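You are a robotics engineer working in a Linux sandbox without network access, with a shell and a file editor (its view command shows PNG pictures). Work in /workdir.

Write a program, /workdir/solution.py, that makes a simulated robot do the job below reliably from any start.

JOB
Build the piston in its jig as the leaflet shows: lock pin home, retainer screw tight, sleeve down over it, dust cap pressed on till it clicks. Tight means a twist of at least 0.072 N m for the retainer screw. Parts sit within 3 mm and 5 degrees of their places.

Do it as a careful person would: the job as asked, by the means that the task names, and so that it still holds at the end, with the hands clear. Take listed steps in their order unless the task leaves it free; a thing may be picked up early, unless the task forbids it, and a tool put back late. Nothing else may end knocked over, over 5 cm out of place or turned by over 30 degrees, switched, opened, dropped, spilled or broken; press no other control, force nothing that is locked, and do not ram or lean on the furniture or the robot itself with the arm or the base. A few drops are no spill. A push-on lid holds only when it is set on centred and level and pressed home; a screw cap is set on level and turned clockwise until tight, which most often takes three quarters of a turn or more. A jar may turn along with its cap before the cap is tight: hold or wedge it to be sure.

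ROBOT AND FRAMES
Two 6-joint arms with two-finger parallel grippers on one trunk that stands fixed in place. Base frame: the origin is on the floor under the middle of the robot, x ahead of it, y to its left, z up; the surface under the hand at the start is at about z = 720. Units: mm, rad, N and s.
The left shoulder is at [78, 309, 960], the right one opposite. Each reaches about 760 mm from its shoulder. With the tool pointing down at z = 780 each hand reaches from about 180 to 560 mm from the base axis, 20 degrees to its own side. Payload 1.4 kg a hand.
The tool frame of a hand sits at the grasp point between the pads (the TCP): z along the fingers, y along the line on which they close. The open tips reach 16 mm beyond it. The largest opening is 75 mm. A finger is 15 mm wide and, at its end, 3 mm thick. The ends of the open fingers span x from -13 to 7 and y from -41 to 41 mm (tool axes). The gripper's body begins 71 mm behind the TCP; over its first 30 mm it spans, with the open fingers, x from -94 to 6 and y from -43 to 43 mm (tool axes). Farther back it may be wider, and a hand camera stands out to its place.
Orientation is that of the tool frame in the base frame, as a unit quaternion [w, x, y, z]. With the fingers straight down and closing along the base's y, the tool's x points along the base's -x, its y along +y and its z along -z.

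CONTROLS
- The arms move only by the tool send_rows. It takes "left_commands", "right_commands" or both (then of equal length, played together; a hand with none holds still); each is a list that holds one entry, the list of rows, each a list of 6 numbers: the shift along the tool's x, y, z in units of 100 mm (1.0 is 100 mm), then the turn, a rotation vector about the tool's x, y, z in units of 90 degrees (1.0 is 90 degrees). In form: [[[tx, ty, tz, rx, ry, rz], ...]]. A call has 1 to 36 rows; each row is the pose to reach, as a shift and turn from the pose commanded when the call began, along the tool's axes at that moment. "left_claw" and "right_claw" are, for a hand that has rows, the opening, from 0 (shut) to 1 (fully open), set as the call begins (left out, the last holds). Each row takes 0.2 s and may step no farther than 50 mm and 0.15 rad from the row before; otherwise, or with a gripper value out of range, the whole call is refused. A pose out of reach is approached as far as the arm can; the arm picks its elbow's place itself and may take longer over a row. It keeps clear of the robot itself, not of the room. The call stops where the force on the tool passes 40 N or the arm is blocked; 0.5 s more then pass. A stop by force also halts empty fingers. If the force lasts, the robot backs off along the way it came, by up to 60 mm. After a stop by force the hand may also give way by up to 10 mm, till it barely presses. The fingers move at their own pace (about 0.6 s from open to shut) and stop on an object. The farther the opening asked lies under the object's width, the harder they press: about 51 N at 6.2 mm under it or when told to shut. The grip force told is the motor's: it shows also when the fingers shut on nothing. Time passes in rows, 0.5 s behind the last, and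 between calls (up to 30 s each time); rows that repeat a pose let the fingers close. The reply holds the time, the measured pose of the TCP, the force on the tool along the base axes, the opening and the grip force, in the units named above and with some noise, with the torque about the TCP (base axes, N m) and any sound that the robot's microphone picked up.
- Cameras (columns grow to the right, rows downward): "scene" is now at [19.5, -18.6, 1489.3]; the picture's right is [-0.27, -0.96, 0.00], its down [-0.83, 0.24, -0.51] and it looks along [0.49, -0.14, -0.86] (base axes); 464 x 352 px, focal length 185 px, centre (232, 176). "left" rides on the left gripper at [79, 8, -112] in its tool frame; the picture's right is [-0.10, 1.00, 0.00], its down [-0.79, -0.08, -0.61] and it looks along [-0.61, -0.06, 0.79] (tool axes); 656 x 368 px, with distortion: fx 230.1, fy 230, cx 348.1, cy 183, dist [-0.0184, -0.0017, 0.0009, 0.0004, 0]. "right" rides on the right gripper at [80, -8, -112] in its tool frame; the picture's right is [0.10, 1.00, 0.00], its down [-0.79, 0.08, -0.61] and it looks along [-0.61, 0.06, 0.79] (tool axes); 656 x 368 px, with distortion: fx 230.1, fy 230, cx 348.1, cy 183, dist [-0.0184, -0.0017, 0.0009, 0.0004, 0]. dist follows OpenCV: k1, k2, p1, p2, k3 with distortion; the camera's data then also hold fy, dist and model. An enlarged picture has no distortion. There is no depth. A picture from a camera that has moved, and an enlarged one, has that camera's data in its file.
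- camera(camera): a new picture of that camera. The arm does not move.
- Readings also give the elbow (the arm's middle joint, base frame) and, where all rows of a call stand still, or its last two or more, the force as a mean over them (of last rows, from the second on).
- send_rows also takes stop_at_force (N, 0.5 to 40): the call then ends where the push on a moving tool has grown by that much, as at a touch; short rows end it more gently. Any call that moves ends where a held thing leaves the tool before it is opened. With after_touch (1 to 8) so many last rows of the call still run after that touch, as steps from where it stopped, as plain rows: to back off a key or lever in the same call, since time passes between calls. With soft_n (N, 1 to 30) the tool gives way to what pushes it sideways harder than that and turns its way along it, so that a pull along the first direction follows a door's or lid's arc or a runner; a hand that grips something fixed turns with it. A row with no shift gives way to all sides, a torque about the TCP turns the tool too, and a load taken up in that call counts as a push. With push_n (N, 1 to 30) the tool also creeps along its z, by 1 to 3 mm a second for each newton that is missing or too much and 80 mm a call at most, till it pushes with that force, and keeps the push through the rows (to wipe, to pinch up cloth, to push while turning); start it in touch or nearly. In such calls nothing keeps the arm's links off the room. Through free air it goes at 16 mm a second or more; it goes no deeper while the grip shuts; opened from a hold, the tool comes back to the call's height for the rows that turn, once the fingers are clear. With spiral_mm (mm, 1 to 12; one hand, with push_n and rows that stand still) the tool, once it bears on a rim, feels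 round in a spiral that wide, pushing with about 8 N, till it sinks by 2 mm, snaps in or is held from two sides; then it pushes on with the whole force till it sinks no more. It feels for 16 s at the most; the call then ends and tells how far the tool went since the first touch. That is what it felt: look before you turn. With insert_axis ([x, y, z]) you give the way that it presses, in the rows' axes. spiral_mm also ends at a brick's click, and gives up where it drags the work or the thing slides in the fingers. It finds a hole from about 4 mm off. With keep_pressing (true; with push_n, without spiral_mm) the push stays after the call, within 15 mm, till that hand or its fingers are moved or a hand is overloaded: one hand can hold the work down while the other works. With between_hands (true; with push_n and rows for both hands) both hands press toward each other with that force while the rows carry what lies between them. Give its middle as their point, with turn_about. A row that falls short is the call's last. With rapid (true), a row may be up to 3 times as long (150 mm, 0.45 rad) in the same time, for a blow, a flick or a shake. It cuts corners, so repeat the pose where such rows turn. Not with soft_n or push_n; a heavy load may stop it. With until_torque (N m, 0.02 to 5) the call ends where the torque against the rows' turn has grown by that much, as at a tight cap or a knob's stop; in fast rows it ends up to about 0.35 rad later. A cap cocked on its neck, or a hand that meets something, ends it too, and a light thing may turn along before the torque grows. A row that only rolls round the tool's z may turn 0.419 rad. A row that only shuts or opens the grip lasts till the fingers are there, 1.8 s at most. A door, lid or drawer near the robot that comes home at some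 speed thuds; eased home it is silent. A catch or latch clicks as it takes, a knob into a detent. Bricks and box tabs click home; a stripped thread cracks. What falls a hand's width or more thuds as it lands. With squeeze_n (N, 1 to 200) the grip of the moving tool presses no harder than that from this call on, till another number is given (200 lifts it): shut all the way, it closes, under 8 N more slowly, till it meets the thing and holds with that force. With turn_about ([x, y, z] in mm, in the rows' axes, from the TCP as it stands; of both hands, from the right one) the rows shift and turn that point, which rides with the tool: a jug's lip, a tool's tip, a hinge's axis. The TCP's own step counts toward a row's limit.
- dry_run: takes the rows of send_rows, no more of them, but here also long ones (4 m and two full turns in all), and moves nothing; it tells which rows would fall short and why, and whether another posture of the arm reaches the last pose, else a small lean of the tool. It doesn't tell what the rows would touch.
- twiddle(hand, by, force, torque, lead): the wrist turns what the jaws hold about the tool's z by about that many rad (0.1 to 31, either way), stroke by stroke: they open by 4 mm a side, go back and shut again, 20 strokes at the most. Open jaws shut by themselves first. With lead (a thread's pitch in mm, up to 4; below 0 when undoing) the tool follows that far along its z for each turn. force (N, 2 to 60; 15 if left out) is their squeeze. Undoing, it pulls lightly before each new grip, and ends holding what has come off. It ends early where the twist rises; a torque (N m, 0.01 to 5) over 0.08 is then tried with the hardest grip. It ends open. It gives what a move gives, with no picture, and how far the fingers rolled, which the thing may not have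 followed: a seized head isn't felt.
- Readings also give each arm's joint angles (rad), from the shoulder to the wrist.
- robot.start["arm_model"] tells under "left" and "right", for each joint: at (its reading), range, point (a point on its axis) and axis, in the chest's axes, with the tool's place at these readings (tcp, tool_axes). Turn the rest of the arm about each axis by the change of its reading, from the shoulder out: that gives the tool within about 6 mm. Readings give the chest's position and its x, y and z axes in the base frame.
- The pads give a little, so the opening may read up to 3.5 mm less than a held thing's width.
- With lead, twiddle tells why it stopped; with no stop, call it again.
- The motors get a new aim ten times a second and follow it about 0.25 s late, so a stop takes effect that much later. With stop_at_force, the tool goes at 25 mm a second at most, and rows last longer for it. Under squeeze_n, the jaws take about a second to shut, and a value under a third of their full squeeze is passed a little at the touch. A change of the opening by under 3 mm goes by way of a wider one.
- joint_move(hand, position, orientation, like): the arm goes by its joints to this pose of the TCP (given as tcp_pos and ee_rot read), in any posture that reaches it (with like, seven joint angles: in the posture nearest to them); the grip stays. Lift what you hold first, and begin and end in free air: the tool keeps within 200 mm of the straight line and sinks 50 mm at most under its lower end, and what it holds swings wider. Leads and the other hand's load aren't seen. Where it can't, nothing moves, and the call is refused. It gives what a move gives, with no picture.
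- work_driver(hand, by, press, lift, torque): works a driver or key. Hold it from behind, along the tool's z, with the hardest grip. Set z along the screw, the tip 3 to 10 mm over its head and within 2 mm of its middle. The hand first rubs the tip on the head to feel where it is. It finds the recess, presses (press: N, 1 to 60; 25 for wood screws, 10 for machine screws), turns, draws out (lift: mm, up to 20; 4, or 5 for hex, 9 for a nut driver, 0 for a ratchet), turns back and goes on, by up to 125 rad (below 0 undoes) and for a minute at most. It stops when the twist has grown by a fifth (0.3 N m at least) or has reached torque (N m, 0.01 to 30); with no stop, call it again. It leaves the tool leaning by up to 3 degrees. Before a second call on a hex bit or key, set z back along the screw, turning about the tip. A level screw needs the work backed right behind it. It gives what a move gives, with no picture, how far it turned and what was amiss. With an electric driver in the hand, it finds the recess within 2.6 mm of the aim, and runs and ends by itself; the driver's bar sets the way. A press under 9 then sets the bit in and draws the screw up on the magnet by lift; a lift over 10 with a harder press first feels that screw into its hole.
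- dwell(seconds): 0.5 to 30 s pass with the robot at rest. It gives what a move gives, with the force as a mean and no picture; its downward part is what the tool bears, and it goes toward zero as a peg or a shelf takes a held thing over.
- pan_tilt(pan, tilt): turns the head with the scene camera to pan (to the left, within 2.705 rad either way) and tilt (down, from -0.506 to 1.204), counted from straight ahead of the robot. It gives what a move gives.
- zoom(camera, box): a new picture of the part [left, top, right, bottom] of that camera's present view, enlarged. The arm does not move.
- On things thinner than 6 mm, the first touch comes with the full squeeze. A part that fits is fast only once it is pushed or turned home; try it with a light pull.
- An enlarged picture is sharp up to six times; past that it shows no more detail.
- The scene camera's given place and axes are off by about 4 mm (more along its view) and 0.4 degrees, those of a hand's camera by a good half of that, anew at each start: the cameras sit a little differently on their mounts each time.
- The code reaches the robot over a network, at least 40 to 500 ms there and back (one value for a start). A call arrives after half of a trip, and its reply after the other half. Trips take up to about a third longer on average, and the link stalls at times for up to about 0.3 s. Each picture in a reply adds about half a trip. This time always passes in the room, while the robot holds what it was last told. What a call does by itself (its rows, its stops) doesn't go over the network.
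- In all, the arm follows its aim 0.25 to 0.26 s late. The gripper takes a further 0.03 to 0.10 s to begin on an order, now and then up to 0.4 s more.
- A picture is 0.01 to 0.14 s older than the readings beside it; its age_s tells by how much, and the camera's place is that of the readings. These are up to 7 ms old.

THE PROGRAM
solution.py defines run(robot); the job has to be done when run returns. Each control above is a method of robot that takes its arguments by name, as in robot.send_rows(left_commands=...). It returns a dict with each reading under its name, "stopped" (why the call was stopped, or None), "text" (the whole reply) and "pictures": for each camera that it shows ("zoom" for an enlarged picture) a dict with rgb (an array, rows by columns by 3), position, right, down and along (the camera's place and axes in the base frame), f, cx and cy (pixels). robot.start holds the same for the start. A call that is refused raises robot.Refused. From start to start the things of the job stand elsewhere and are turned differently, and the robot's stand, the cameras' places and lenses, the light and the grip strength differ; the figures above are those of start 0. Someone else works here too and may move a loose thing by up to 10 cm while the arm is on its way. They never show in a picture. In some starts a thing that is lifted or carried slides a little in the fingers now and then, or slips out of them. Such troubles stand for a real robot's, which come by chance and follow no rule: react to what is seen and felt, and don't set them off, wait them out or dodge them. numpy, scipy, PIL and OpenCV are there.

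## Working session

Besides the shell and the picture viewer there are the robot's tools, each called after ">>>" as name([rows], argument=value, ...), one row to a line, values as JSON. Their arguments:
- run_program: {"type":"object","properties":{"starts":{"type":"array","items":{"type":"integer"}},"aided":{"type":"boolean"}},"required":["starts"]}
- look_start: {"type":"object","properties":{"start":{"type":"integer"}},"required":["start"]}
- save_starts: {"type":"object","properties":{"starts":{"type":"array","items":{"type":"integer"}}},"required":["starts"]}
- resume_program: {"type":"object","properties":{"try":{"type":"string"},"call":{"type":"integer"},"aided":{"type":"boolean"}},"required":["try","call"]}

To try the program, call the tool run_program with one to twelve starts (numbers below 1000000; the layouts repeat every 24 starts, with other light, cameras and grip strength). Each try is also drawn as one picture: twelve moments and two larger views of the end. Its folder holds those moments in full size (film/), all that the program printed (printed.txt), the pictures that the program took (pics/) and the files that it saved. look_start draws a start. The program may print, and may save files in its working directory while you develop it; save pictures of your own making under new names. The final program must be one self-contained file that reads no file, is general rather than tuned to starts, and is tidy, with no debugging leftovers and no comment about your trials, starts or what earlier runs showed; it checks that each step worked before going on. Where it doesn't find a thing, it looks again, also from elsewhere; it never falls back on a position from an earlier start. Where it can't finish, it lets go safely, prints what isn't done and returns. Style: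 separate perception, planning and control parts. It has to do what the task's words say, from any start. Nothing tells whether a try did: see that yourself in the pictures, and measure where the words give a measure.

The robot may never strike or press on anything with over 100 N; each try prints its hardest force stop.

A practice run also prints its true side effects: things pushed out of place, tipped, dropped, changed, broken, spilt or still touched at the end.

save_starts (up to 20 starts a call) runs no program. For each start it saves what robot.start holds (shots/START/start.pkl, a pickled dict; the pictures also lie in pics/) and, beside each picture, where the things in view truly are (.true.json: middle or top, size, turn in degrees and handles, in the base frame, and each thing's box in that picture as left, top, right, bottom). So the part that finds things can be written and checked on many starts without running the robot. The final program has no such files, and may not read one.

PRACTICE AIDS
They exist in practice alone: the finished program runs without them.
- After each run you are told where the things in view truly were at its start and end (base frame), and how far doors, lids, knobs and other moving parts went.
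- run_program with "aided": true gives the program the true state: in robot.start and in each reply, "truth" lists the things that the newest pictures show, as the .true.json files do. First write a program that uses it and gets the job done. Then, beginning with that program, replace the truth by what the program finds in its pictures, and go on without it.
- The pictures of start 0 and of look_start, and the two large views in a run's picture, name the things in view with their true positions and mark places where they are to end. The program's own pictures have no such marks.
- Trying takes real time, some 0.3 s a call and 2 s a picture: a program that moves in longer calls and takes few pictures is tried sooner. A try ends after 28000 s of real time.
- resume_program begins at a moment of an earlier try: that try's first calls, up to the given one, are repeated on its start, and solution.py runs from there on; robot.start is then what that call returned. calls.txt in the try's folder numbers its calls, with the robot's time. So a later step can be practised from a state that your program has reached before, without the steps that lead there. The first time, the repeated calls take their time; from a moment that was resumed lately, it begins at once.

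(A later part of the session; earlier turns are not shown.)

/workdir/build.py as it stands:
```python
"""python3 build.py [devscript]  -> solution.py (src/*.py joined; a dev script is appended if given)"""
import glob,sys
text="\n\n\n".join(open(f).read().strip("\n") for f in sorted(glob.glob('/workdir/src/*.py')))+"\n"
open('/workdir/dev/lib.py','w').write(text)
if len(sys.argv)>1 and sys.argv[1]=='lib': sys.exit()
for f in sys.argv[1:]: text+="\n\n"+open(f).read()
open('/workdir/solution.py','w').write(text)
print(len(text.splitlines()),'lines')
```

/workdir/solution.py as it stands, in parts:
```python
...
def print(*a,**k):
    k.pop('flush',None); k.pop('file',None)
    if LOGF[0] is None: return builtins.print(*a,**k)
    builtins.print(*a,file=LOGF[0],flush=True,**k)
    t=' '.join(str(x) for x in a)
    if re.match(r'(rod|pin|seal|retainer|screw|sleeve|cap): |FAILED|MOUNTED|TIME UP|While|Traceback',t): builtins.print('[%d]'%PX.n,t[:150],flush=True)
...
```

```bash
cd /workdir; cat src/70_job.py src/62_fitting.py src/61_handling.py
```

```text
# ======================================================================================================
# The job
# ======================================================================================================

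class Job:
    """Mounts the parts one after the other, and looks after each try whether it worked."""

    TRIES = 8

    def __init__(self, robot):
        self.cell = Cell(robot)
        self.bench, self.eyes = self.cell.bench, self.cell.eyes
        self.handling = Handling(self.cell)
        self.troubles = (Trouble, robot.Refused)
        self.screw_is_tight = False
        self.finishes = {"pin": self.push_pin, "screw": self.tighten_screw, "cap": self.press_cap}

    def mount(self, part):
        upset = False
        for arm in self.cell.arms:
            arm.clicked = False
        for _ in range(self.TRIES):
            try:
                if upset:
                    self.recover(part)
                upset = False
                if self.work_on(part):
                    self.bench.mount(part)
                    return
            except self.troubles as trouble:
                print(f"{part.name}: {trouble}")
                self.cell.grasps.failures += [(arm, arm.posture) for arm in self.cell.arms]
                upset = True
        raise Trouble(f"the {part.name} is not home after {self.TRIES} tries")

    def work_on(self, part):
        """Does what is still to be done for a part; gives whether it is then home."""
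        finish = self.finishes.get(part.name)
        if not (self.bench.has_entered(part) if finish else self.bench.is_home(part)):
            move = self.handling.fetch(part)
            arms = Insertion(self.cell, move).carry_out()
            self.handling.let_go(move.arm, move.hold.width + 10)
            self.eyes.inspect(arms, part)
        if finish and not (self.bench.has_entered(part) and finish(part)):
            return False
        return self.bench.is_home(part)

    def recover(self, part):
        """Frees the hands, and looks at the seat if the part may be there; elsewhere it has to be looked for."""
        self.handling.free_hands()
        kind, seat = KINDS[part.name], self.bench.seat(part)
        believed = self.bench.poses.get(part.name, seat)
        self.eyes.forget(part.name)
        away = self.eyes.last_seen.get(part.name, 0) - place(part.before(seat, part.entry / 2), kind.middle)
        if norm(away[:2]) < kind.radius + 15:
            self.bench.poses[part.name] = believed
            self.look_at(part, [])

    def look_at(self, part, arms):
        """Measures a part at its seat with the given hands, where they are, and with the others from the side."""
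        target = place(self.bench.poses[part.name], part.shown / 2)
        for arm in [arm for arm in self.cell.arms if arm not in arms]:
            arms = arms + self.cell.watch(arm, target, [part.name, part.on])
        self.eyes.inspect(arms, part)

    def push_pin(self, part):
        if not self.bench.is_home(part):
            self.look_at(part, [push_home(self.cell, part, 5, 2.5)])
        return self.bench.is_home(part)

    def tighten_screw(self, part):
        """The strokes rock the rod, which can work the pin out a little; so the pin is seen to once more."""
        if not self.screw_is_tight:
            arm = Tightening(self.cell).carry_out()
            self.screw_is_tight = True
            self.look_at(part, [arm])
        self.look_at(PARTS["pin"], [])
        return self.push_pin(PARTS["pin"])

    def press_cap(self, part):
        if not any(arm.clicked for arm in self.cell.arms):
            self.look_at(part, [push_home(self.cell, part, 22, 8)])
        return any(arm.clicked for arm in self.cell.arms)

    def withdraw(self):
        """Leaves the bench with empty hands."""
        for step in (self.handling.free_hands, self.handling.free_hands, self.cell.park_both):
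            try:
                step()
            except self.troubles as trouble:
                print(f"While drawing the hands back: {trouble}")


def run(robot):
    job = Job(robot)
    try:
        job.cell.wake()
        for part in PARTS.values():
            job.mount(part)
    except job.troubles as trouble:
        print(f"Giving up: {trouble}")
    job.withdraw()
    missing = [name for name in PARTS if name not in job.bench.mounted]
    print(f"Not done: {', '.join(missing)}" if missing else "The piston is built.")
class Insertion:
    """Sets the part that a hand holds into its seat, up to where the fingers have to let go."""

    GAP = 5.5

    def __init__(self, cell, move):
        self.cell, self.arm, self.part = cell, move.arm, move.part
        self.turn = inv(cell.bench.seat(move.part)) @ move.goal
        self.way = move.goal[:3, :3] @ move.part.inward
        self.observers = []

    def tool_at(self, distance):
        return self.part.before(self.cell.bench.seat(self.part) @ self.turn, distance) @ inv(self.arm.grip)

    @property
    def tip(self):
        return place(self.arm.grip, self.part.tip)

    @property
    def short(self):
        return self.part.let_go_at(self.arm.grip)

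    @property
    def left(self):
        """How far the part still has to go."""
        return self.arm.behind(self.tool_at(0), self.tip, self.way)

    @property
    def aside(self):
        """How far its tip is beside the seat's axis."""
        return norm(np.cross(place(self.tool_at(0), self.tip) - place(self.arm.tool, self.tip), self.way))

    def has_entered(self):
        entry = self.part.entry
        return self.left < max(entry - min(2, entry / 4), min(self.short + 1.2, entry - 0.3)) and self.aside < 3 + entry / 20

    def measure(self):
        cell, arm = self.cell, self.arm
        cell.eyes.measure(arm, self.observers, self.part)
        if cell.planner.clearance(arm, arm.reach_for(self.tool_at(self.short)), extra=NO_BALLS, alone=True)[0] < -1.5:
            raise Trouble(f"the {self.part.name} has turned too far in the fingers")
        if self.short > self.part.entry - 0.7 and not self.has_entered():
            raise Trouble(f"the {self.part.name} sits too deep in the fingers")

    def carry_out(self):
        """Gives the hands that then see the part."""
        cell, arm, part = self.cell, self.arm, self.part
        if not self.has_entered():
            cell.go(arm, arm.reach_for(self.tool_at(part.entry + 14)), 150)
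        for attempt in range(7):
            if attempt % 2 == 0:
                arm.reserved = [arm.reach_for(self.tool_at(part.short))]
                self.observers = cell.watch(arm.other, place(self.tool_at(part.entry + 3), self.tip), [part.on])
                arm.reserved = []
            with contextlib.suppress(Stopped):
                if not self.has_entered():
                    self.enter()
            if self.work_in():
                return [arm, *self.observers]
            self.withdraw()
        raise Trouble(f"the {part.name} does not go in")

    def work_in(self):
        """Feeds the part on as long as it is seen to be on its way in; gives whether the fingers may let go."""
        arm, part = self.arm, self.part
        hopeful = self.has_entered()
        for _ in range(3):
            before = self.left
            if hopeful:
                arm.feed(self.tool_at(self.short), self.tip, self.way, part.force)
            stuck = hopeful and self.left > max(before - 0.5, self.short + 1)
            arm.relax()
            self.measure()
            if self.left < self.short + part.slack and (self.has_entered() or self.aside < part.tolerance[0]):
                return True
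            hopeful = self.has_entered() or self.left < part.entry + 1.5 and self.aside < 2.5 * part.tolerance[0]
            if stuck or not hopeful:
                break
        return False

    def enter(self):
        arm, part = self.arm, self.part
        for content in (1, 1.4, 1.8, 2.2):
            self.measure()
            touching = self.tool_at(max(part.entry - 0.7, self.short))
            if not arm.line_up(touching, self.tip, self.way, self.GAP, part.tolerance, content):
                break
        for beyond in (1.0, 3.0):
            if not self.has_entered():
                arm.advance(self.tool_at(max(part.entry - 4, self.short)), self.tip, self.way, beyond)

    def withdraw(self):
        arm, part = self.arm, self.part
        if self.left < part.entry - 4:
            arm.feed(self.tool_at(part.entry - 4), self.tip, -self.way, part.force, enough=3.0)
        arm.relax()
        arm.line(self.tool_at(part.entry + self.GAP + 4), 30, False)


def push_home(cell, part, limit, beyond):
    """Pushes a part into its seat with shut fingers, with up to that force or till it clicks; gives the hand."""
    now = cell.bench.poses[part.name]
    seat = now @ shift(part.inward * cell.bench.misfit(part)[0])
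    move = cell.grasps.choose_push(part, seat)
    arm, way, tips = move.arm, seat[:3, :3] @ part.inward, place(inv(move.grasp), part.shown)
    cell.park(arm.other)
    arm.set_jaws(0, squeeze_n=25)
    cell.go(arm, arm.reach_for(part.before(now, 12) @ move.grasp), 150)
    cell.eyes.set_true(arm)
    arm.line_up(now @ move.grasp, tips, way, 8, (1.2, 2 * DEG))
    arm.feed(part.before(seat, -beyond) @ move.grasp, tips, way, limit, 6.0, until_click=True)
    arm.relax()
    arm.draw_back(part.before(seat, 25) @ move.grasp)
    return arm


class Tightening:
    """Turns the screw home with the fingertips, stroke by stroke; they slide on its head before harm is done."""

    SQUEEZE, OPENING = 46, 21.0
    FREE_TWIST, TIGHT_TWIST = 0.06, 0.06

    def __init__(self, cell):
        self.cell = cell
        self.seat = shift(cell.bench.seat(PARTS["screw"])[:3, 3])
        self.axis = cell.bench.poses["jig"][:3, 3]
        self.arm, long = cell.grasps.choose_stroke(self.seat, cell.arms, 14)
        short = cell.grasps.choose_stroke(self.seat, [self.arm], 6)[1]
        self.long, self.short = inv(self.seat) @ long, inv(self.seat) @ short
        self.drift = np.zeros(3)

    def carry_out(self):
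        """Gives the hand, once three of the last four strokes have met the twist of a tight screw."""
        cell, arm = self.cell, self.arm
        cell.park(arm.other)
        arm.set_jaws(self.OPENING)
        cell.go(arm, arm.reach_for(shift(25 * Z) @ self.seat @ self.long[0]), 150)
        stroke, free, tight, missed = self.long, [self.FREE_TWIST] * 2, [], 0
        arm.line(shift(7 * Z) @ self.seat @ stroke[0], 40)
        for _ in range(60):
            self.seat = cell.eyes.gauge_stack([arm])
            met = self.turn(stroke)
            missed = missed + 1 if met is None else 0
            if met is not None:
                tight.append(met > np.median(free) + self.TIGHT_TWIST)
                free += [met] * (not tight[-1])
            if missed == 3 or sum(tight[-4:]) >= 3:
                break
            stroke = self.short if missed or any(tight[-2:]) else self.long
            self.hover_to(self.seat @ stroke[0])
        arm.draw_back(shift(30 * Z) @ arm.tool)
        if sum(tight[-4:]) < 3:
            raise Trouble("the screw does not come tight")
        return arm

    def hover_to(self, T):
        """Takes the open fingers round the screw's head to just over a pose."""
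        now, axis = self.arm.tool, self.seat[:3, 3]
        poses = between(now, T, 12)
        tips = place(inv(T), axis)
        poses[:, :3, 3] = axis + 5 * Z - poses[:, :3, :3] @ tips
        self.arm.follow(self.arm.reach_for(poses), 280)

    def turn(self, stroke):
        """One stroke, which ends on the jig's axis. Gives the twist at its end, or None if the fingers lost the head."""
        arm, poses, level = self.arm, self.seat @ stroke, np.array([1, 1, 0])
        tips = place(inv(poses[0]), self.seat[:3, 3])
        arm.line_up(poses[0], tips, -Z, 4, (1.2, 3 * DEG))
        for beyond in (0.8, 1.5):
            if arm.behind(poses[0], tips, -Z) > 1.2:
                arm.advance(poses[0], tips, -Z, beyond)
        share = np.arange(len(poses))[:, None] / (len(self.long) - 1)
        way = (self.axis - self.seat[:3, 3]) * level - self.drift
        met = None
        with contextlib.suppress(Stopped):
            arm.set_jaws(0, squeeze_n=self.SQUEEZE)
            if 6.2 < arm.width < 9.8:
                ways = arm.follow(arm.reach_for(shift(share * way) @ poses), 220, False, press=-2 * Z)
                self.drift += 0.4 * (place(arm.tool, tips) - self.axis) * level * (stroke is self.long)
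                met = -arm.twist_felt(tips, ways) if arm.width > 5.5 else None
        arm.set_jaws(self.OPENING)
        return met
class Handling:
    """Picks parts up and lays them down."""

    SIGHTS = (50, 65, 80, 95, GraspPlanner.LIFT)
    TIPS = 12 * Z

    def __init__(self, cell):
        self.cell, self.bench, self.eyes, self.planner = cell, cell.bench, cell.eyes, cell.planner
        self.move, self.origin = None, None
        self.misses = dict.fromkeys(PARTS, 0)

    def fetch(self, part):
        """Ends with the part in a hand that can seat it; gives that hand's move."""
        self.cell.look_round()
        for _ in range(7):
            move = self.approach(part)
            self.misses[move.part.name] += 1
            self.pick_up(move)
            self.misses[move.part.name] = 0
            if move.seats:
                return move
            self.lay_down(move, move.goal)
            if move.topples:
                self.eyes.forget(move.part.name)
        raise Trouble(f"the {part.name} does not come to lie so that it can be taken")

    def approach(self, part):
        """Chooses a move and looks at its part from above, until the look bears the choice out."""
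        for _ in range(6):
            if part.name not in self.bench.poses:
                self.cell.search(part.name)
            move = self.cell.grasps.choose(part)
            arm, name = move.arm, move.part.name
            if move.cost + 7 * self.misses[name] > 18 and self.sweep(move.part):
                continue
            if not np.isfinite(move.cost):
                raise Trouble(f"no hand can get at the {name}")
            believed = move.tool_on(self.bench.poses[name])
            self.hover(arm, believed, move.opening)
            if not self.eyes.examine(arm, name):
                self.eyes.forget(name)
                self.cell.search(name)
                continue
            change = untwist(inv(believed) @ move.tool_on(self.bench.poses[name]))
            if norm(change[:3]) < 12 and norm(change[3:]) < 6 * DEG:
                return move
        raise Trouble(f"the {part.name} is not to be found")

    def sweep(self, part):
        """Pushes a part that is hard to get at to a freer spot with the shut fingers; gives whether a hand could."""
        chosen = self.cell.grasps.choose_sweep(part)
        if chosen:
            arm, start, end = chosen
            self.cell.park(arm.other)
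            arm.set_jaws(0, squeeze_n=25)
            self.cell.go(arm, arm.reach_for(shift(GraspPlanner.LIFT * Z) @ start), 150)
            arm.line(start, 25, False)
            arm.line(end, 25, False)
            arm.draw_back(shift(60 * Z) @ between(end, start, 5)[1])
            self.bench.poses[part.name] = shift(0.75 * (end - start)[:3, 3]) @ self.bench.poses[part.name]
            self.misses[part.name] = 0
            self.cell.park(arm)
            self.eyes.forget(part.name)
        return bool(chosen)

    def hover(self, arm, T, least):
        """Brings a hand over the pose T, with the jaws wide open for a free view if there is room for that."""
        self.cell.park(arm.other)
        above = arm.model.solve(np.array([raised(T, height) for height in self.SIGHTS]))
        opening = OPEN if self.planner.clearance(arm, above[:-1], OPEN).max() > 7 else least
        if abs(arm.width - opening) > 3:
            arm.set_jaws(opening)
        self.cell.go(arm, above[np.minimum(self.planner.clearance(arm, above), 7).argmax()])

    def reach_in(self, move, T):
        """Brings the open fingers round a part; where a straight move misses, one joint alone carries them in."""
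        arm, hold = move.arm, move.hold
        way = unit(T[:3, 3] - raised(T, 1)[:3, 3])
        lead, rate = arm.lead_joint(self.TIPS, way)
        arc = arm.reach_for(T) - np.outer(np.linspace(0, 13, 7), np.eye(6)[lead] * rate)
        room, blocked = self.planner.clearance(arm, arc, extra=NO_BALLS, alone=True), 0
        for attempt in range(7):
            if attempt:
                arm.line(raised(T, 14), 40)
            if attempt and room.min() > -0.3 and room[-1] > 4:
                arm.line_up(T, self.TIPS, way, 13, (hold.leeway / 2, 2 * DEG))
                arm.advance(T, self.TIPS, way, -3, free=True)
            else:
                arm.line(raised(T, 1), 30)
            for _ in range(2):
                if arm.behind(T, self.TIPS, way) > 1:
                    arm.advance(T, self.TIPS, way, -0.3)
            left = arm.behind(T, self.TIPS, way)
            miss = place(T, self.TIPS) - place(arm.tool, self.TIPS) - np.clip(left, 0, hold.grounded) * way
            if norm(miss) < hold.leeway * (1 + 0.12 * attempt):
                return
            blocked += left > hold.grounded + hold.leeway + 1.5
            if blocked == 3:
                break
        raise Trouble(f"the fingers do not get round the {move.part.name}")

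    def pick_up(self, move):
        arm, name = move.arm, move.part.name
        T = move.tool_on(self.bench.poses[name])
        arm.line(raised(T, GraspPlanner.LIFT), opening=move.opening)
        arm.line(raised(T, 12), 40)
        self.eyes.refine(arm, name)
        T = move.tool_on(self.bench.poses[name])
        self.reach_in(move, T)
        arm.set_jaws(0, squeeze_n=move.part.squeeze)
        if not -4.5 < arm.width - move.hold.width < 2.5:
            self.let_go(arm, move.opening)
            raise Trouble(f"the fingers did not shut on the {name} as they should")
        del self.bench.poses[name]
        self.move, self.origin = move, T @ inv(move.grasp)
        grip = inv(arm.tool) @ self.origin
        arm.load, arm.grip = name, shift(-place(grip @ move.grasp, self.TIPS) * Y) @ grip
        for _ in range(3):
            arm.draw_back(shift(GraspPlanner.LIFT * Z) @ arm.tool)
            if self.bench.gaps(name, arm.tool @ arm.grip)[1] > 0:
                break
        self.eyes.check_grip(arm)

    def let_go(self, arm, opening):
        """Opens the fingers and draws them away from what they held."""
        arm.relax()
        if arm.load:
            self.bench.poses[arm.load] = arm.tool @ arm.grip
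        arm.load = None
        arm.set_jaws(opening)
        arm.draw_back(raised(arm.tool, GraspPlanner.LIFT + 10))

    def lay_down(self, move, goal):
        arm, grasps = move.arm, self.cell.grasps
        self.cell.go(arm, arm.reach_for(shift(grasps.LIFT * Z) @ grasps.letting_go(move, goal)), 150)
        self.eyes.check_grip(arm)
        arm.line(shift(-Z) @ grasps.letting_go(move, goal), 30, False)
        self.let_go(arm, min(move.opening, move.hold.width + 18))
        self.bench.poses[move.part.name] = goal

    def free_hands(self):
        """Puts back what a hand holds, notes where a lost part fell, and draws the hands away from the things."""
        for arm in self.cell.arms:
            arm.reserved = []
            if arm.load and arm.is_empty:
                self.eyes.last_seen[arm.load] = np.r_[place(arm.tool @ arm.grip, KINDS[arm.load].middle)[:2], TABLE]
                arm.load = None
            room = self.planner.room(arm, arm.posture)[0]
            if arm.load and room > -1:
                self.lay_down(self.move, self.origin)
            elif arm.load or room < 5:
                self.let_go(arm, arm.width + 12 * bool(arm.load or not arm.is_empty))
```

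```bash
cd /workdir; cat src/32_eyes.py src/31_find.py
```

```text
class Eyes:
    """Takes the pictures and turns them into views of the bench."""

    def __init__(self, robot, bench, arms):
        self.robot, self.bench, self.arms = robot, bench, arms
        self.gains = {camera: white_balance(picture["rgb"]) for camera, picture in robot.start["pictures"].items()}
        self.head, self.first_view, self.first_poses = None, None, {}
        self.refuted, self.last_seen = [], {}

    def screens(self):
        """All that can stand in a camera's way."""
        hands = [(hand_shape(round(arm.width)), arm.tool) for arm in self.arms]
        loads = [(self.bench.shapes[arm.load], arm.tool @ arm.grip) for arm in self.arms if arm.load]
        return self.bench.things() + hands + loads

    def zoom(self, camera, box):
        picture = self.robot.zoom(camera=camera, box=[int(round(b)) for b in box])["pictures"]["zoom"]
        return {**picture, "rgb": np.uint8(np.minimum(picture["rgb"] * self.gains[camera] + 0.5, 255))}

    def face_bench(self, pan):
        self.robot.pan_tilt(pan=pan, tilt=1.0)
        picture = self.robot.camera(camera="scene")["pictures"]["scene"]
        self.head = View(picture["rgb"], picture["f"], (picture["cx"], picture["cy"]), camera_pose(picture))

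    def overview(self, columns=3):
        """The bench as the head sees it, put together from enlarged pictures."""
        uv = self.head.project(np.array([[x, y, TABLE] for x in AREA[:, 0] for y in AREA[:, 1]]))
        top, bottom = self.head.project(np.array([[700, 0, TABLE + 170], [AREA[0, 0], 0, TABLE]]))[:, 1]
        width = int(np.ceil(0.88 * np.ptp(uv[:, 0]) / columns / 29)) * 29
        height = width * 22 // 29
        rows = int(np.ceil((bottom - top) / height - 0.25))
        left, top = int(uv[:, 0].mean() - columns * width / 2), int(min(top, (top + bottom - rows * height) / 2 + 4))
        tiles = [[self.zoom("scene", [u, v, u + width, v + height]) for u in left + width * np.arange(columns)]
                 for v in top + height * np.arange(rows)]
        first = tiles[0][0]
        rgb = np.vstack([np.hstack([tile["rgb"] for tile in row]) for row in tiles])
        return View(rgb, first["f"], (first["cx"], first["cy"]), self.head.pose)

    def survey(self):
        """Looks for all things with the head's camera."""
        view, bench = self.overview(), self.bench
        leaflet = find_leaflet(view)
        bench.poses.clear()
        if leaflet:
            bench.add("leaflet", *leaflet)
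        for name in KINDS:
            self.pick_out(view, name)
        bench.turn_board()
        self.first_view, self.first_poses = view, dict(bench.poses)

    def survey_again(self):
        """Looks whether the loose things are still in their places, and finds those that are not; gives the view."""
        view, bench = self.overview(), self.bench
        for name in [name for name in ("board", *PARTS) if name in bench.poses and name not in bench.mounted]:
            kind, T, view.screens = KINDS[name], bench.poses[name], self.screens()
            view.dull[:] = 0
            fit = settle_on(view, kind, T[None], 6, height=3)
            if fit and fit.seen > 0.7 and fit.score < kind.least + 0.08:
                del bench.poses[name]
                self.pick_out(view, name)
                bench.poses.setdefault(name, T)
        bench.turn_board()
        return view

    def mark_known(self, view, name):
        """Marks what is known to be something else than the thing; a part may lie on the board."""
        view.screens = self.screens()
        beneath = self.bench.shapes["board"] if name in PARTS else None
        view.dull = grown(view.silhouette([thing for thing in view.screens if thing[0] is not beneath]), 2)

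    def mark_unchanged(self, view, name):
        """Marks what an overview has in common with the first one, or what has moved but is known."""
        shapes, poses, view.screens = self.bench.shapes, self.bench.poses, self.screens()
        changed = differences(view, self.first_view) | view.silhouette([(shapes[name], self.first_poses[name])])
        parts = view.silhouette([(shapes[other], poses[other]) for other in PARTS if other in poses])
        view.dull = 1 - grown(changed, 2) | grown(parts, 2)

    def pick_out(self, view, name):
        """Looks in a view for a thing that lies as it is laid out."""
        kind = KINDS[name]
        self.mark_known(view, name)
        for spots, least in ((self.bench.pedestals(name), 0.38), (coloured_spots(view, kind, kind.colour), kind.least),
                             (coloured_spots(view, kind, "metal"), kind.least + 0.1)):
            fits = find(view, kind, kind.rests, spots, 0.58 if kind.radius > 20 else 1)
            if fits and fits[0].score > least:
                self.bench.poses[name] = fits[0].pose
                break

    def likely_poses(self, view, name):
        """Where in a view a lost part may lie, the likeliest first; where a closer look has shown none comes last."""
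        kind, ranked = KINDS[name], []
        spots = coloured_spots(view, kind, kind.colour) + coloured_spots(view, kind, "metal")
        for fit in find(view, kind, kind.fallen, spots):
            middle = place(fit.pose, kind.middle)
            refuted = any(other == name and norm(middle - point) < 15 for other, point in self.refuted)
            score = fit.score * (1 - 0.7 * view.dull[view.silhouette([(kind.shape, fit.pose)]) > 0].mean())
            if score > 0.5 * kind.least:
                ranked.append((score + 0.1 * (norm(middle - self.last_seen.get(name, 0)) < 130) - 0.25 * refuted, fit.pose))
        return [T for _, T in sorted(ranked, key=lambda item: -item[0])]

    def forget(self, name, refuted=False):
        """Notes that a thing has to be looked for; refuted says that it is not where it was believed to be."""
        if name in self.bench.poses:
            if refuted:
                self.refuted.append((name, self.bench.middle(name)))
            else:
                self.last_seen[name] = self.bench.middle(name)
            del self.bench.poses[name]

    def look(self, arm, centre, radius):
        """An enlarged view of a ball from a hand's camera."""
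        pose, lens = arm.camera, arm.lens
        local = place(inv(pose), centre)
        if local[2] < 0.3 * norm(local):
            raise Trouble(f"the {arm.side} camera does not face what it should see")
        middle = np.array([lens["cx"], lens["cy"]]) + lens["f"] * local[:2] / local[2]
        half = lens["size"] * np.clip(lens["f"] * radius * norm(local) / local[2] ** 2 / lens["size"][1], 1 / 12, 0.5)
        middle = np.clip(middle, half, lens["size"] - half)
        picture = self.zoom(arm.side, np.r_[middle - half, middle + half])
        arm.read_camera(picture)
        view = View(picture["rgb"], picture["f"], (picture["cx"], picture["cy"]), arm.camera)
        view.screens = self.screens()
        return view

    def fit_mount(self, arm):
        """Finds where the camera sits on the hand from its picture of the open fingers."""
        fingers, mount = hand_shape(round(arm.width)), arm.model.mount
        view = self.look(arm, place(arm.tool, [0, 0, 4]), 36)
        view.pose, view.screens = mount, []
        fits = [Fit([view], fingers, T, belief(T, 2, 0.004, mount[:3, 3])) for T in slide(view, fingers, HERE[None], 7)]
        if fits and fits[0].edges > 0.3:
            arm.model.mount = inv(fits[0].pose) @ mount

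    def sight_jig(self, arm, reach):
        """Teaches the arm's model with one picture of the jig, which may show up to reach mm off its place."""
        shape, jig = self.bench.shapes["jig"], self.bench.poses["jig"]
        view = self.look(arm, place(jig, 35 * Z), 72 + reach)
        turned = shift(jig[:3, 3]) @ spin(view.pose[:3, 2], np.array([0, -1, 1]) * reach * 0.1 * DEG) @ frame(jig[:3, :3])
        fit = best_fit(Fit([view], shape, T, belief(T, 15, 0.1), WIDE) for T in slide(view, shape, turned, reach)[:2])
        if fit and fit.edges >= 0.42:
            arm.model.learn(arm.posture, jig @ inv(fit.pose) @ view.pose, jig, fit.information)

    def register(self, arm, view):
        """Sets a view, and the arm that took it, true on the jig."""
        shape, jig = self.bench.shapes["jig"], self.bench.poses["jig"]
        turn = adjoint(frame(jig[:3, :3].T))
        prior = np.linalg.inv(turn @ arm.model.doubt(arm.posture, jig[:3, 3], 3) @ turn.T)
        fits = [Fit([view], shape, jig, prior)]
        if fits[0].edges < 0.55:
            fits += [Fit([view], shape, T, prior, anchor=jig) for T in slide(view, shape, jig[None], 14)]
        fit = max(fits, key=lambda f: f.edges)
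        if fit.edges < 0.35:
            raise Trouble(f"the {arm.side} camera does not make out the jig")
        view.pose = jig @ inv(fit.pose) @ view.pose
        arm.model.set_true(arm.posture, view.pose @ inv(arm.model.mount))
        view.screens = self.screens()

    def examine(self, arm, name, fallen=False):
        """Finds a loose thing anew in a hand's picture, near where it is believed to lie; a fallen one may lie any way."""
        kind, T, middle = KINDS[name], self.bench.poses[name], self.bench.middle(name)
        reach, height = 25 if fallen else 12, min(4, kind.radius / 8)
        arm.model.trim = np.zeros(6)
        view = self.look(arm, middle, kind.radius + reach)
        turns = np.arange(-21, 22, 3) * DEG if len(kind.headings(T)) > 1 else np.zeros(1)
        fits = [] if fallen else [settle_on(view, kind, swung(T, middle, turns), reach, height)]
        if fallen or len(turns) > 1 and not (fits[0] and fits[0].score > 0.55):
            fits += [settle_on(view, kind, kind.lying(rest, middle, kind.headings(rest)), reach, height)
                     for rest in (kind.fallen if fallen else kind.rests)]
        fits = [fit for fit in fits if fit and fit.score > 0.28]
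        if fallen:
            best = self.likeliest_fall(view, name, fits, tumbled(view, kind, middle, reach))
        else:
            best = max(fits, key=lambda fit: fit.score + 0.04 * (fit is fits[0]), default=None)
        if best:
            self.take_in(arm, name, best)
        return best

    def likeliest_fall(self, view, name, laid, tilted):
        """Of the fits to a fallen thing, the one that explains the most of the picture and is borne by something."""
        kind, best, most = KINDS[name], None, 0
        longest = max([kind.radius] + [fit.extent for fit in laid + tilted])
        for fit in laid + tilted:
            share = accounts_for(view, kind, fit.pose, self.bench.middle(name))
            height, apart = self.bench.gaps(name, fit.pose)
            afloat = height if height < 5 else min(height, apart)
            merit = 0.6 * fit.score + 0.4 * fit.extent / longest + 0.5 * share - 0.035 * np.clip(abs(afloat) - 4, 0, 8)
            if fit in tilted:
                merit -= 0.05 if apart < 6 else 0.2
                fit.anchor = shift(-afloat * Z) @ fit.pose
            if merit > most and fit.score > (0.28 if apart > -8 else 0.45) and fit.extent / kind.radius + 3 * share > 3.5:
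                best, most = fit, merit
        return best

    def refine(self, arm, name):
        """A last look at a loose thing from close by; it counts only if it nearly bears out what is believed."""
        kind, T, middle = KINDS[name], self.bench.poses[name], self.bench.middle(name)
        view = self.look(arm, middle, kind.radius + 5)
        prior = belief(T, 1.5, 0.015, kind.middle)
        starts = [T, *slide(view, kind.shape, T[None], 4, True)]
        fit = best_fit(Fit([view], kind.shape, start, prior, WIDE, T) for start in starts)
        if fit.score < 0.15 and fit.seen > 0.6:
            raise Trouble(f"the {name} is no longer there")
        if fit.score > 0.28 and fit.seen > 0.4 and norm(place(fit.pose, kind.middle) - middle) < 5:
            self.take_in(arm, name, fit)

    def take_in(self, arm, name, fit):
        """Notes where a hand has seen a thing. Its height is known, so a small error in that is the arm's."""
        middle = KINDS[name].middle
        sunk = shift(np.clip(place(fit.anchor, middle) - place(fit.pose, middle), -4, 4) * Z)
        arm.model.set_true(arm.posture, sunk @ arm.tool)
        self.bench.poses[name] = sunk @ fit.pose

    def fit_load(self, arm, views, shifts, turns):
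        """Fits what a hand holds. It may have slid, turned or rolled between the pads, and a screw may lean toward one."""
        kind, T = KINDS[arm.load], arm.tool @ arm.grip
        shape, pinch = kind.shape, place(inv(arm.grip), 9 * Z)
        views = [view.around(place(T, kind.middle), 1.5 * kind.radius + 12) or view for view in views]
        views = [view for view in views if view.outline(shape, T)[4].sum() >= 12] or views[:1]

        def best(some, starts, bonus):
            """The fit from the first start is kept unless another is better by the bonus; one view tells little of depth."""
            depth = np.array([np.inf, np.inf, 0.5 if len(some) == 1 else np.inf])
            fits = [Fit(some, shape, start, belief(start, shifts, turns, pinch, arm.tool)
                        + belief(start, depth, np.inf, pinch, some[0].pose), WIDE) for start in starts]
            changes = np.array([(angle_between(fit.pose[:3, 2], T[:3, 2]), norm(place(fit.pose - T, pinch))) for fit in fits])
            return fits[np.argmax(merits(fits) - changes @ [0.25, 0.008] + bonus * (np.arange(len(fits)) == 0))]

        def turned(view, pose, axis):
            """The likeliest poses in a view of those turned about an axis of the tool between the pads."""
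            pivot = arm.tool @ shift(9 * Z)
            return slide(view, shape, pivot @ spin(axis, np.arange(-36, 37, 3) * DEG) @ inv(pivot) @ pose, 6)

        fit = best(views, [T], 0)
        if len(views) == 1 or fit.worst < 0.45 or shape.thread and fit.ribs < 0.1:
            start = T
            for axis in [X, Y] if shape.thread else [Y]:
                fit = best(views[:1], [start, *turned(views[0], start, axis)[:4]], 0.03 * len(views))
                start = fit.pose
            if len(views) > 1:
                depths = np.outer([0, -2, 2, -4, 4, -6, 6], unit(start[:3, 3] - views[0].eye))
                fit = best(views, [T, *shift(depths) @ start, *turned(views[1], T, Y)[:2]], 0.05)
        if kind.turns and self.bench.gaps(arm.load, T)[1] > -8:
            rolled = fit.pose @ spin(Z, np.array([0, -5, 5, -10, 10, -15, 15, -20, 20, -26, 26]) * DEG)
            fit = best(views, [*rolled[:7], *(start for view in views for start in slide(view, shape, rolled, 4)[:3])], 0.015)
            rolls, leans = grid(np.array([0, -3, 3]) * DEG, np.array([0, -1.3, 1.3]) * DEG)
            fit = best(views, fit.pose @ spin(Z, rolls) @ spin(Y, leans), 0.01)
        return fit

    def check_grip(self, arm):
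        """Measures how a part sits in the hand, unless another thing stands before it."""
        kind, T = KINDS[arm.load], arm.tool @ arm.grip
        view = self.look(arm, place(T, kind.middle), kind.radius + 6)
        view.screens, screens = self.bench.things(), view.screens
        if view.screened(place(T, kind.shape.skin)).mean() < 0.2:
            view.screens = screens
            fit = self.fit_load(arm, [view], np.array([2.5, 0.7, 2.5]), np.array([0.04, 0.08, 0.04]))
            if fit.edges > 0.3:
                arm.grip = inv(arm.tool) @ fit.pose

    def set_true(self, arm, toward=None):
        """Sets an arm true on a picture of the jig, which reaches out toward a point; gives whether that worked."""
        jig = place(self.bench.poses["jig"], 35 * Z)
        toward = jig if toward is None else toward
        try:
            self.register(arm, self.look(arm, (jig + toward) / 2, 60 + norm(jig - toward) / 2))
        except Trouble:
            return False
        return True

    def views_of(self, arms, point, radius):
        """Views of a ball near the jig from the hands that can be set true on the jig."""
        views = [self.look(arm, point, radius) for arm in arms if self.set_true(arm, point)]
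        if not views:
            raise Trouble("no camera makes out the jig")
        for view in views:
            view.screens = self.screens()
        return views

    def follow_stack(self, name, views):
        """Refines the place of the stack, which has some play in the jig, on one of its parts."""
        if name != "jig":
            shape, T = self.bench.shapes[name], self.bench.poses[name]
            starts = [T] + [start for view in views for start in slide(view, shape, T[None], 5, True)]
            fits = [Fit(views, shape, start, belief(T, np.array([1.5, 1.5, 0.3]), 0.005)) for start in starts]
            fit = max(fits, key=lambda f: f.edges + 0.03 * (f is fits[0]))
            if fit.edges > 0.4 and fit.seen > 0.15:
                self.bench.shift_stack((fit.pose - T)[:3, 3] * [1, 1, 0])
                for view in views:
                    view.screens = self.screens()

    def inspect(self, arms, part):
        """Measures a part that is believed to be at or near its seat; forgets its place if it is not there."""
        kind = KINDS[part.name]
        views = self.views_of(arms, place(self.bench.poses[part.name], part.shown), min(kind.radius, 35) + 10)
        self.follow_stack(part.on, views)
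        self.fit_at_seat(part, views)

    def fit_at_seat(self, part, views):
        """Tells apart whether a part is home, stands before its seat or lies awry there."""
        kind, T, seat = KINDS[part.name], self.bench.poses[part.name], self.bench.seat(part)
        home = seat @ spin(Z, bearing((inv(seat) @ T)[:3, 0]))
        starts = np.array([T, home, part.before(home, part.short)])
        starts = [*starts, *(start for view in views for start in slide(view, kind.shape, starts, 8)[:2])]
        for reach, level in ((18, True), (3, False)) if len(part.awry) else ():
            starts += [start for view in views for start in slide(view, kind.shape, seat @ part.awry, reach, level)[:3]]
        fits = [Fit(views, kind.shape, start, belief(start, 1.5, 0.04), WIDE) for start in starts]
        leans = np.array([angle_between(fit.pose[:3, 2], seat[:3, 2]) for fit in fits])
        fit = fits[np.argmax(merits(fits) - 0.5 * np.minimum(leans, 0.1))]
        if fit.score > 0.22 and fit.extent > part.edges:
            self.bench.poses[part.name] = fit.pose
        elif part.name not in self.bench.mounted:
            self.forget(part.name)

    def gauge_stack(self, arms):
        """Gives where the screw's seat is now."""
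        self.follow_stack("retainer", self.views_of(arms, self.bench.seat(PARTS["screw"])[:3, 3], 30))
        return shift(self.bench.seat(PARTS["screw"])[:3, 3])

    def measure(self, arm, observers, part):
        """Measures where a held part is, and the thing that it goes onto, from two sides."""
        T, kind = arm.tool @ arm.grip, KINDS[part.name]
        size = min(kind.radius, 45)
        views = self.views_of([arm, *observers], place(T, part.tip + unit(kind.middle - part.tip) * 0.5 * size), size + 16)
        self.follow_stack(part.on, views)
        fit = self.fit_load(arm, views, 1.5, 0.04)
        if fit.edges < 0.3:
            raise Trouble(f"the {part.name} is not to be seen in the hand")
        arm.grip = inv(arm.tool) @ fit.pose
AREA = np.array([[190, -560], [770, 450]])


def differences(a, b):
    """Where two pictures from the same place differ by more than a soft shadow."""
    change = np.subtract(*(np.log(cv2.GaussianBlur(np.float32(view.rgb), (0, 0), 0.8) + 6) for view in (a, b)))
    shadow = np.clip(cv2.GaussianBlur(change.mean(2), (0, 0), 4), -0.6, 0.6)
    return cv2.morphologyEx(np.uint8(norm(change - shadow[..., None], axis=2) > 0.2), cv2.MORPH_OPEN, np.ones((3, 3)))


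def coloured_spots(view, kind, colour):
    """Spots on the table where a colour shows on an area that may be the thing, the richest first."""
    mask = likeness(cv2.GaussianBlur(view.rgb, (0, 0), 0.7), colour) > (0.75 if colour == "metal" else 0.5)
    mask = cv2.morphologyEx(mask & (1 - view.dull), cv2.MORPH_OPEN, np.ones((2, 2)))
    if colour == "metal":
        # All that is not mat counts as metal, so what is too long or too large for the thing has to go.
        run = 2 * int(125 * view.focal / view.depth(view.at_height(view.size / 2, TABLE))) + 1
        for line in (np.ones((1, run)), np.ones((run, 1))):
            mask &= 1 - grown(cv2.morphologyEx(mask, cv2.MORPH_OPEN, line, borderValue=0), 1)
        _, labels, sizes, centres = cv2.connectedComponentsWithStats(mask)
        across = np.maximum(sizes[:, 2], sizes[:, 3]) * view.depth(view.at_height(centres, TABLE)) / view.focal
        mask &= (across < 4 * kind.radius)[labels]
    height = TABLE + place(kind.rests[0], kind.middle)[2]
    points = view.at_height(np.argwhere(mask)[:, ::-1], height)
    points = points[((points[:, :2] > AREA[0]) & (points[:, :2] < AREA[1])).all(1)]
    areas = (view.depth(points) / view.focal) ** 2
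    spots = []
    while len(points) and len(spots) < 12:
        cells = np.unique(points[:, :2] // kind.radius, axis=0, return_inverse=True)[1]
        spot = points[cells == np.bincount(cells, areas).argmax()].mean(0)
        for _ in range(3):
            near = norm(points - spot, axis=1) < 1.1 * kind.radius
            spot = points[near].mean(0)
        if areas[near].sum() > 0.08 * kind.radius ** 2:
            spots.append(spot)
        points, areas = points[~near], areas[~near]
    return spots


def settle_on(view, kind, poses, reach, height=1.5):
    """The best fit of a thing that lies near one of the poses, or None."""
    middle = place(poses[0], kind.middle)
    view = view.around(middle, kind.radius + reach + 10)
    if view is None:
        return None

    def fit_near(T, reaches, x=0, y=0):
        lean = 0.12 if kind.turns and abs(T[2, 2]) < 0.99 else 0.012
        prior = belief(T, np.array([8, 8, height]), np.array([lean, lean, 0.15]), kind.middle)
        return Fit([view], kind.shape, shift([x, y, 0]) @ T, prior, reaches, T)

    close = view.focal > 3 * view.depth(middle)
    best = best_fit(fit_near(T, WIDE if close else NEAR) for T in slide(view, kind.shape, poses, reach, True)[:6])
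    if best and close:
        # From close by, a fit may have caught on a neighbouring edge.
        best = best_fit([best, *(fit_near(best.anchor, NEAR, x, y) for x, y in itertools.product((-2, 0, 2), repeat=2))])
    return best


def tumbled(view, kind, middle, reach):
    """Fits of a thing that may lie any way round near a point, as after a fall against another thing."""
    view = view.around(middle, kind.radius + reach + 10)
    if view is None:
        return []
    n, roll = grid(np.arange(110), np.arange(0, 180, 30 if kind.turns else 180) * DEG)
    poses = spin(Z, 2.4 * n) @ spin(Y, np.arccos(1 - (n + 0.5) / 55)) @ spin(Z, roll) @ shift(-kind.middle)
    poses = shift(view.at_height(view.project(middle), (TABLE + 2 - kind.lowest(poses))[:, None])) @ poses
    fits = []
    for T in slide(view, kind.shape, poses, reach, True)[:16]:
        for turns in (0.2, 0.1):
            fit = Fit([view], kind.shape, T, belief(T, 8, turns, kind.middle), WIDE)
            T = fit.pose
        fits.append(fit)
    return fits


def stands_free(view, shape, T):
    """The share of a thing's surroundings in the picture that is bare mat or a known thing."""
    own = view.silhouette([(shape, T)])
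    around = grown(own, 7) > grown(own, 3)
    known = grown(view.silhouette(view.screens), 3)[around]
    return np.mean((likeness(view.rgb[around], "mat") > 0.3) | (known > 0)) if around.any() else 0


def accounts_for(view, kind, T, middle):
    """Of all that is neither mat nor a known thing around a place in the picture, the share that a thing there covers."""
    near = np.zeros(view.rgb.shape[:2], np.uint8)
    cv2.circle(near, view.project(middle).round().astype(int), int(1.2 * kind.radius * view.focal / view.depth(middle)), 1, -1)
    own = view.silhouette([(kind.shape, T)])
    known = grown(view.silhouette([thing for thing in view.screens if thing[0] is not kind.shape]), 4)
    known[(own > 0) & (likeness(view.rgb, "white") + likeness(view.rgb, "orange") < 0.3)] = 0
    strange = (likeness(view.rgb, "mat") < 0.1) & (near > known)
    return grown(own, 2)[strange].sum() / (strange.sum() + 50)


def find(view, kind, rests, spots, enough=np.inf):
    """The places near the spots where a thing may lie in one of the rests, as fits, the likeliest first."""
    fits, tried = [], []
    for spot in spots:
        if any(norm(spot - other) < 5 for other in tried) or any(fit.score > enough for fit in fits):
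            continue
        tried.append(spot)
        for rest in rests:
            fit = settle_on(view, kind, kind.lying(rest, spot, kind.headings(rest)), max(8, 0.8 * kind.radius))
            if fit:
                fit.score *= min(1, 0.1 + 1.2 * stands_free(view, kind.shape, fit.pose))
                fits.append(fit)
    distinct = []
    for fit in sorted(fits, key=lambda f: -f.score):
        if all(norm(place(fit.pose, kind.middle) - place(f.pose, kind.middle)) > 8 + 0.5 * kind.radius for f in distinct):
            distinct.append(fit)
    return distinct


def find_leaflet(view):
    """The leaflet as a block that leans on its lower edge, and its pose; None if it is not in the picture."""
    brightness, hue = log_colour(view.rgb)
    paper = np.uint8((brightness[..., 0] > np.log(115)) & (norm(hue, axis=2) < 0.2))
    table = np.zeros_like(paper)
    corners = np.array([[x, y, TABLE] for x, y in ((550, -560), (850, -560), (850, 520), (550, 520))])
    cv2.fillConvexPoly(table, view.project(corners).round().astype(np.int32), 1)
    paper = cv2.morphologyEx(paper & table, cv2.MORPH_CLOSE, np.ones((5, 5)))
    for outline in sorted(cv2.findContours(paper, cv2.RETR_EXTERNAL, cv2.CHAIN_APPROX_NONE)[0], key=cv2.contourArea)[:-5:-1]:
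        corners = view.at_height(cv2.approxPolyDP(cv2.convexHull(outline), 4, True)[:, 0], TABLE)
        for a, b in sorted(zip(corners, np.roll(corners, 1, 0)), key=lambda side: side[0][0] + side[1][0]):
            if abs(a[1] - b[1]) > max(220, 2 * abs(a[0] - b[0])):
                half = norm(a - b) / 2 + 10
                shape = Shape(30)
                shape.block([-6, -half, -5], [40, half, 300])
                heading = bearing(np.cross((a - b) * np.sign(a[1] - b[1]), Z))
                return shape, shift((a + b) / 2) @ spin(Z, heading) @ spin(Y, 0.1)
    return None
```

```bash
cd /workdir; python3 build.py; python3 dev/unused.py; awk 'length>130' solution.py | wc -l; grep -n "print(" solution.py; grep -n -i "open(\|imwrite\|pickle\|truth\|debug\|TODO" solution.py; python3 -m pyflakes solution.py 2>&1 | head; python3 -c "
import time; t=time.time()
import solution; print('import ok', time.time()-t)"; wc solution.py; cp solution.py backup/solution_042.py; cp -r src backup/src_042; nproc
```

```text
2958 lines
unused []
undefined []
0
2885:                print(f"{part.name}: {trouble}")
2945:                print(f"While drawing the hands back: {trouble}")
2955:        print(f"Giving up: {trouble}")
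2958:    print(f"Not done: {', '.join(missing)}" if missing else "The piston is built.")
python3.13: No module named pyflakes
import ok 0.43698811531066895
  2958  18336 149589 solution.py
2
```

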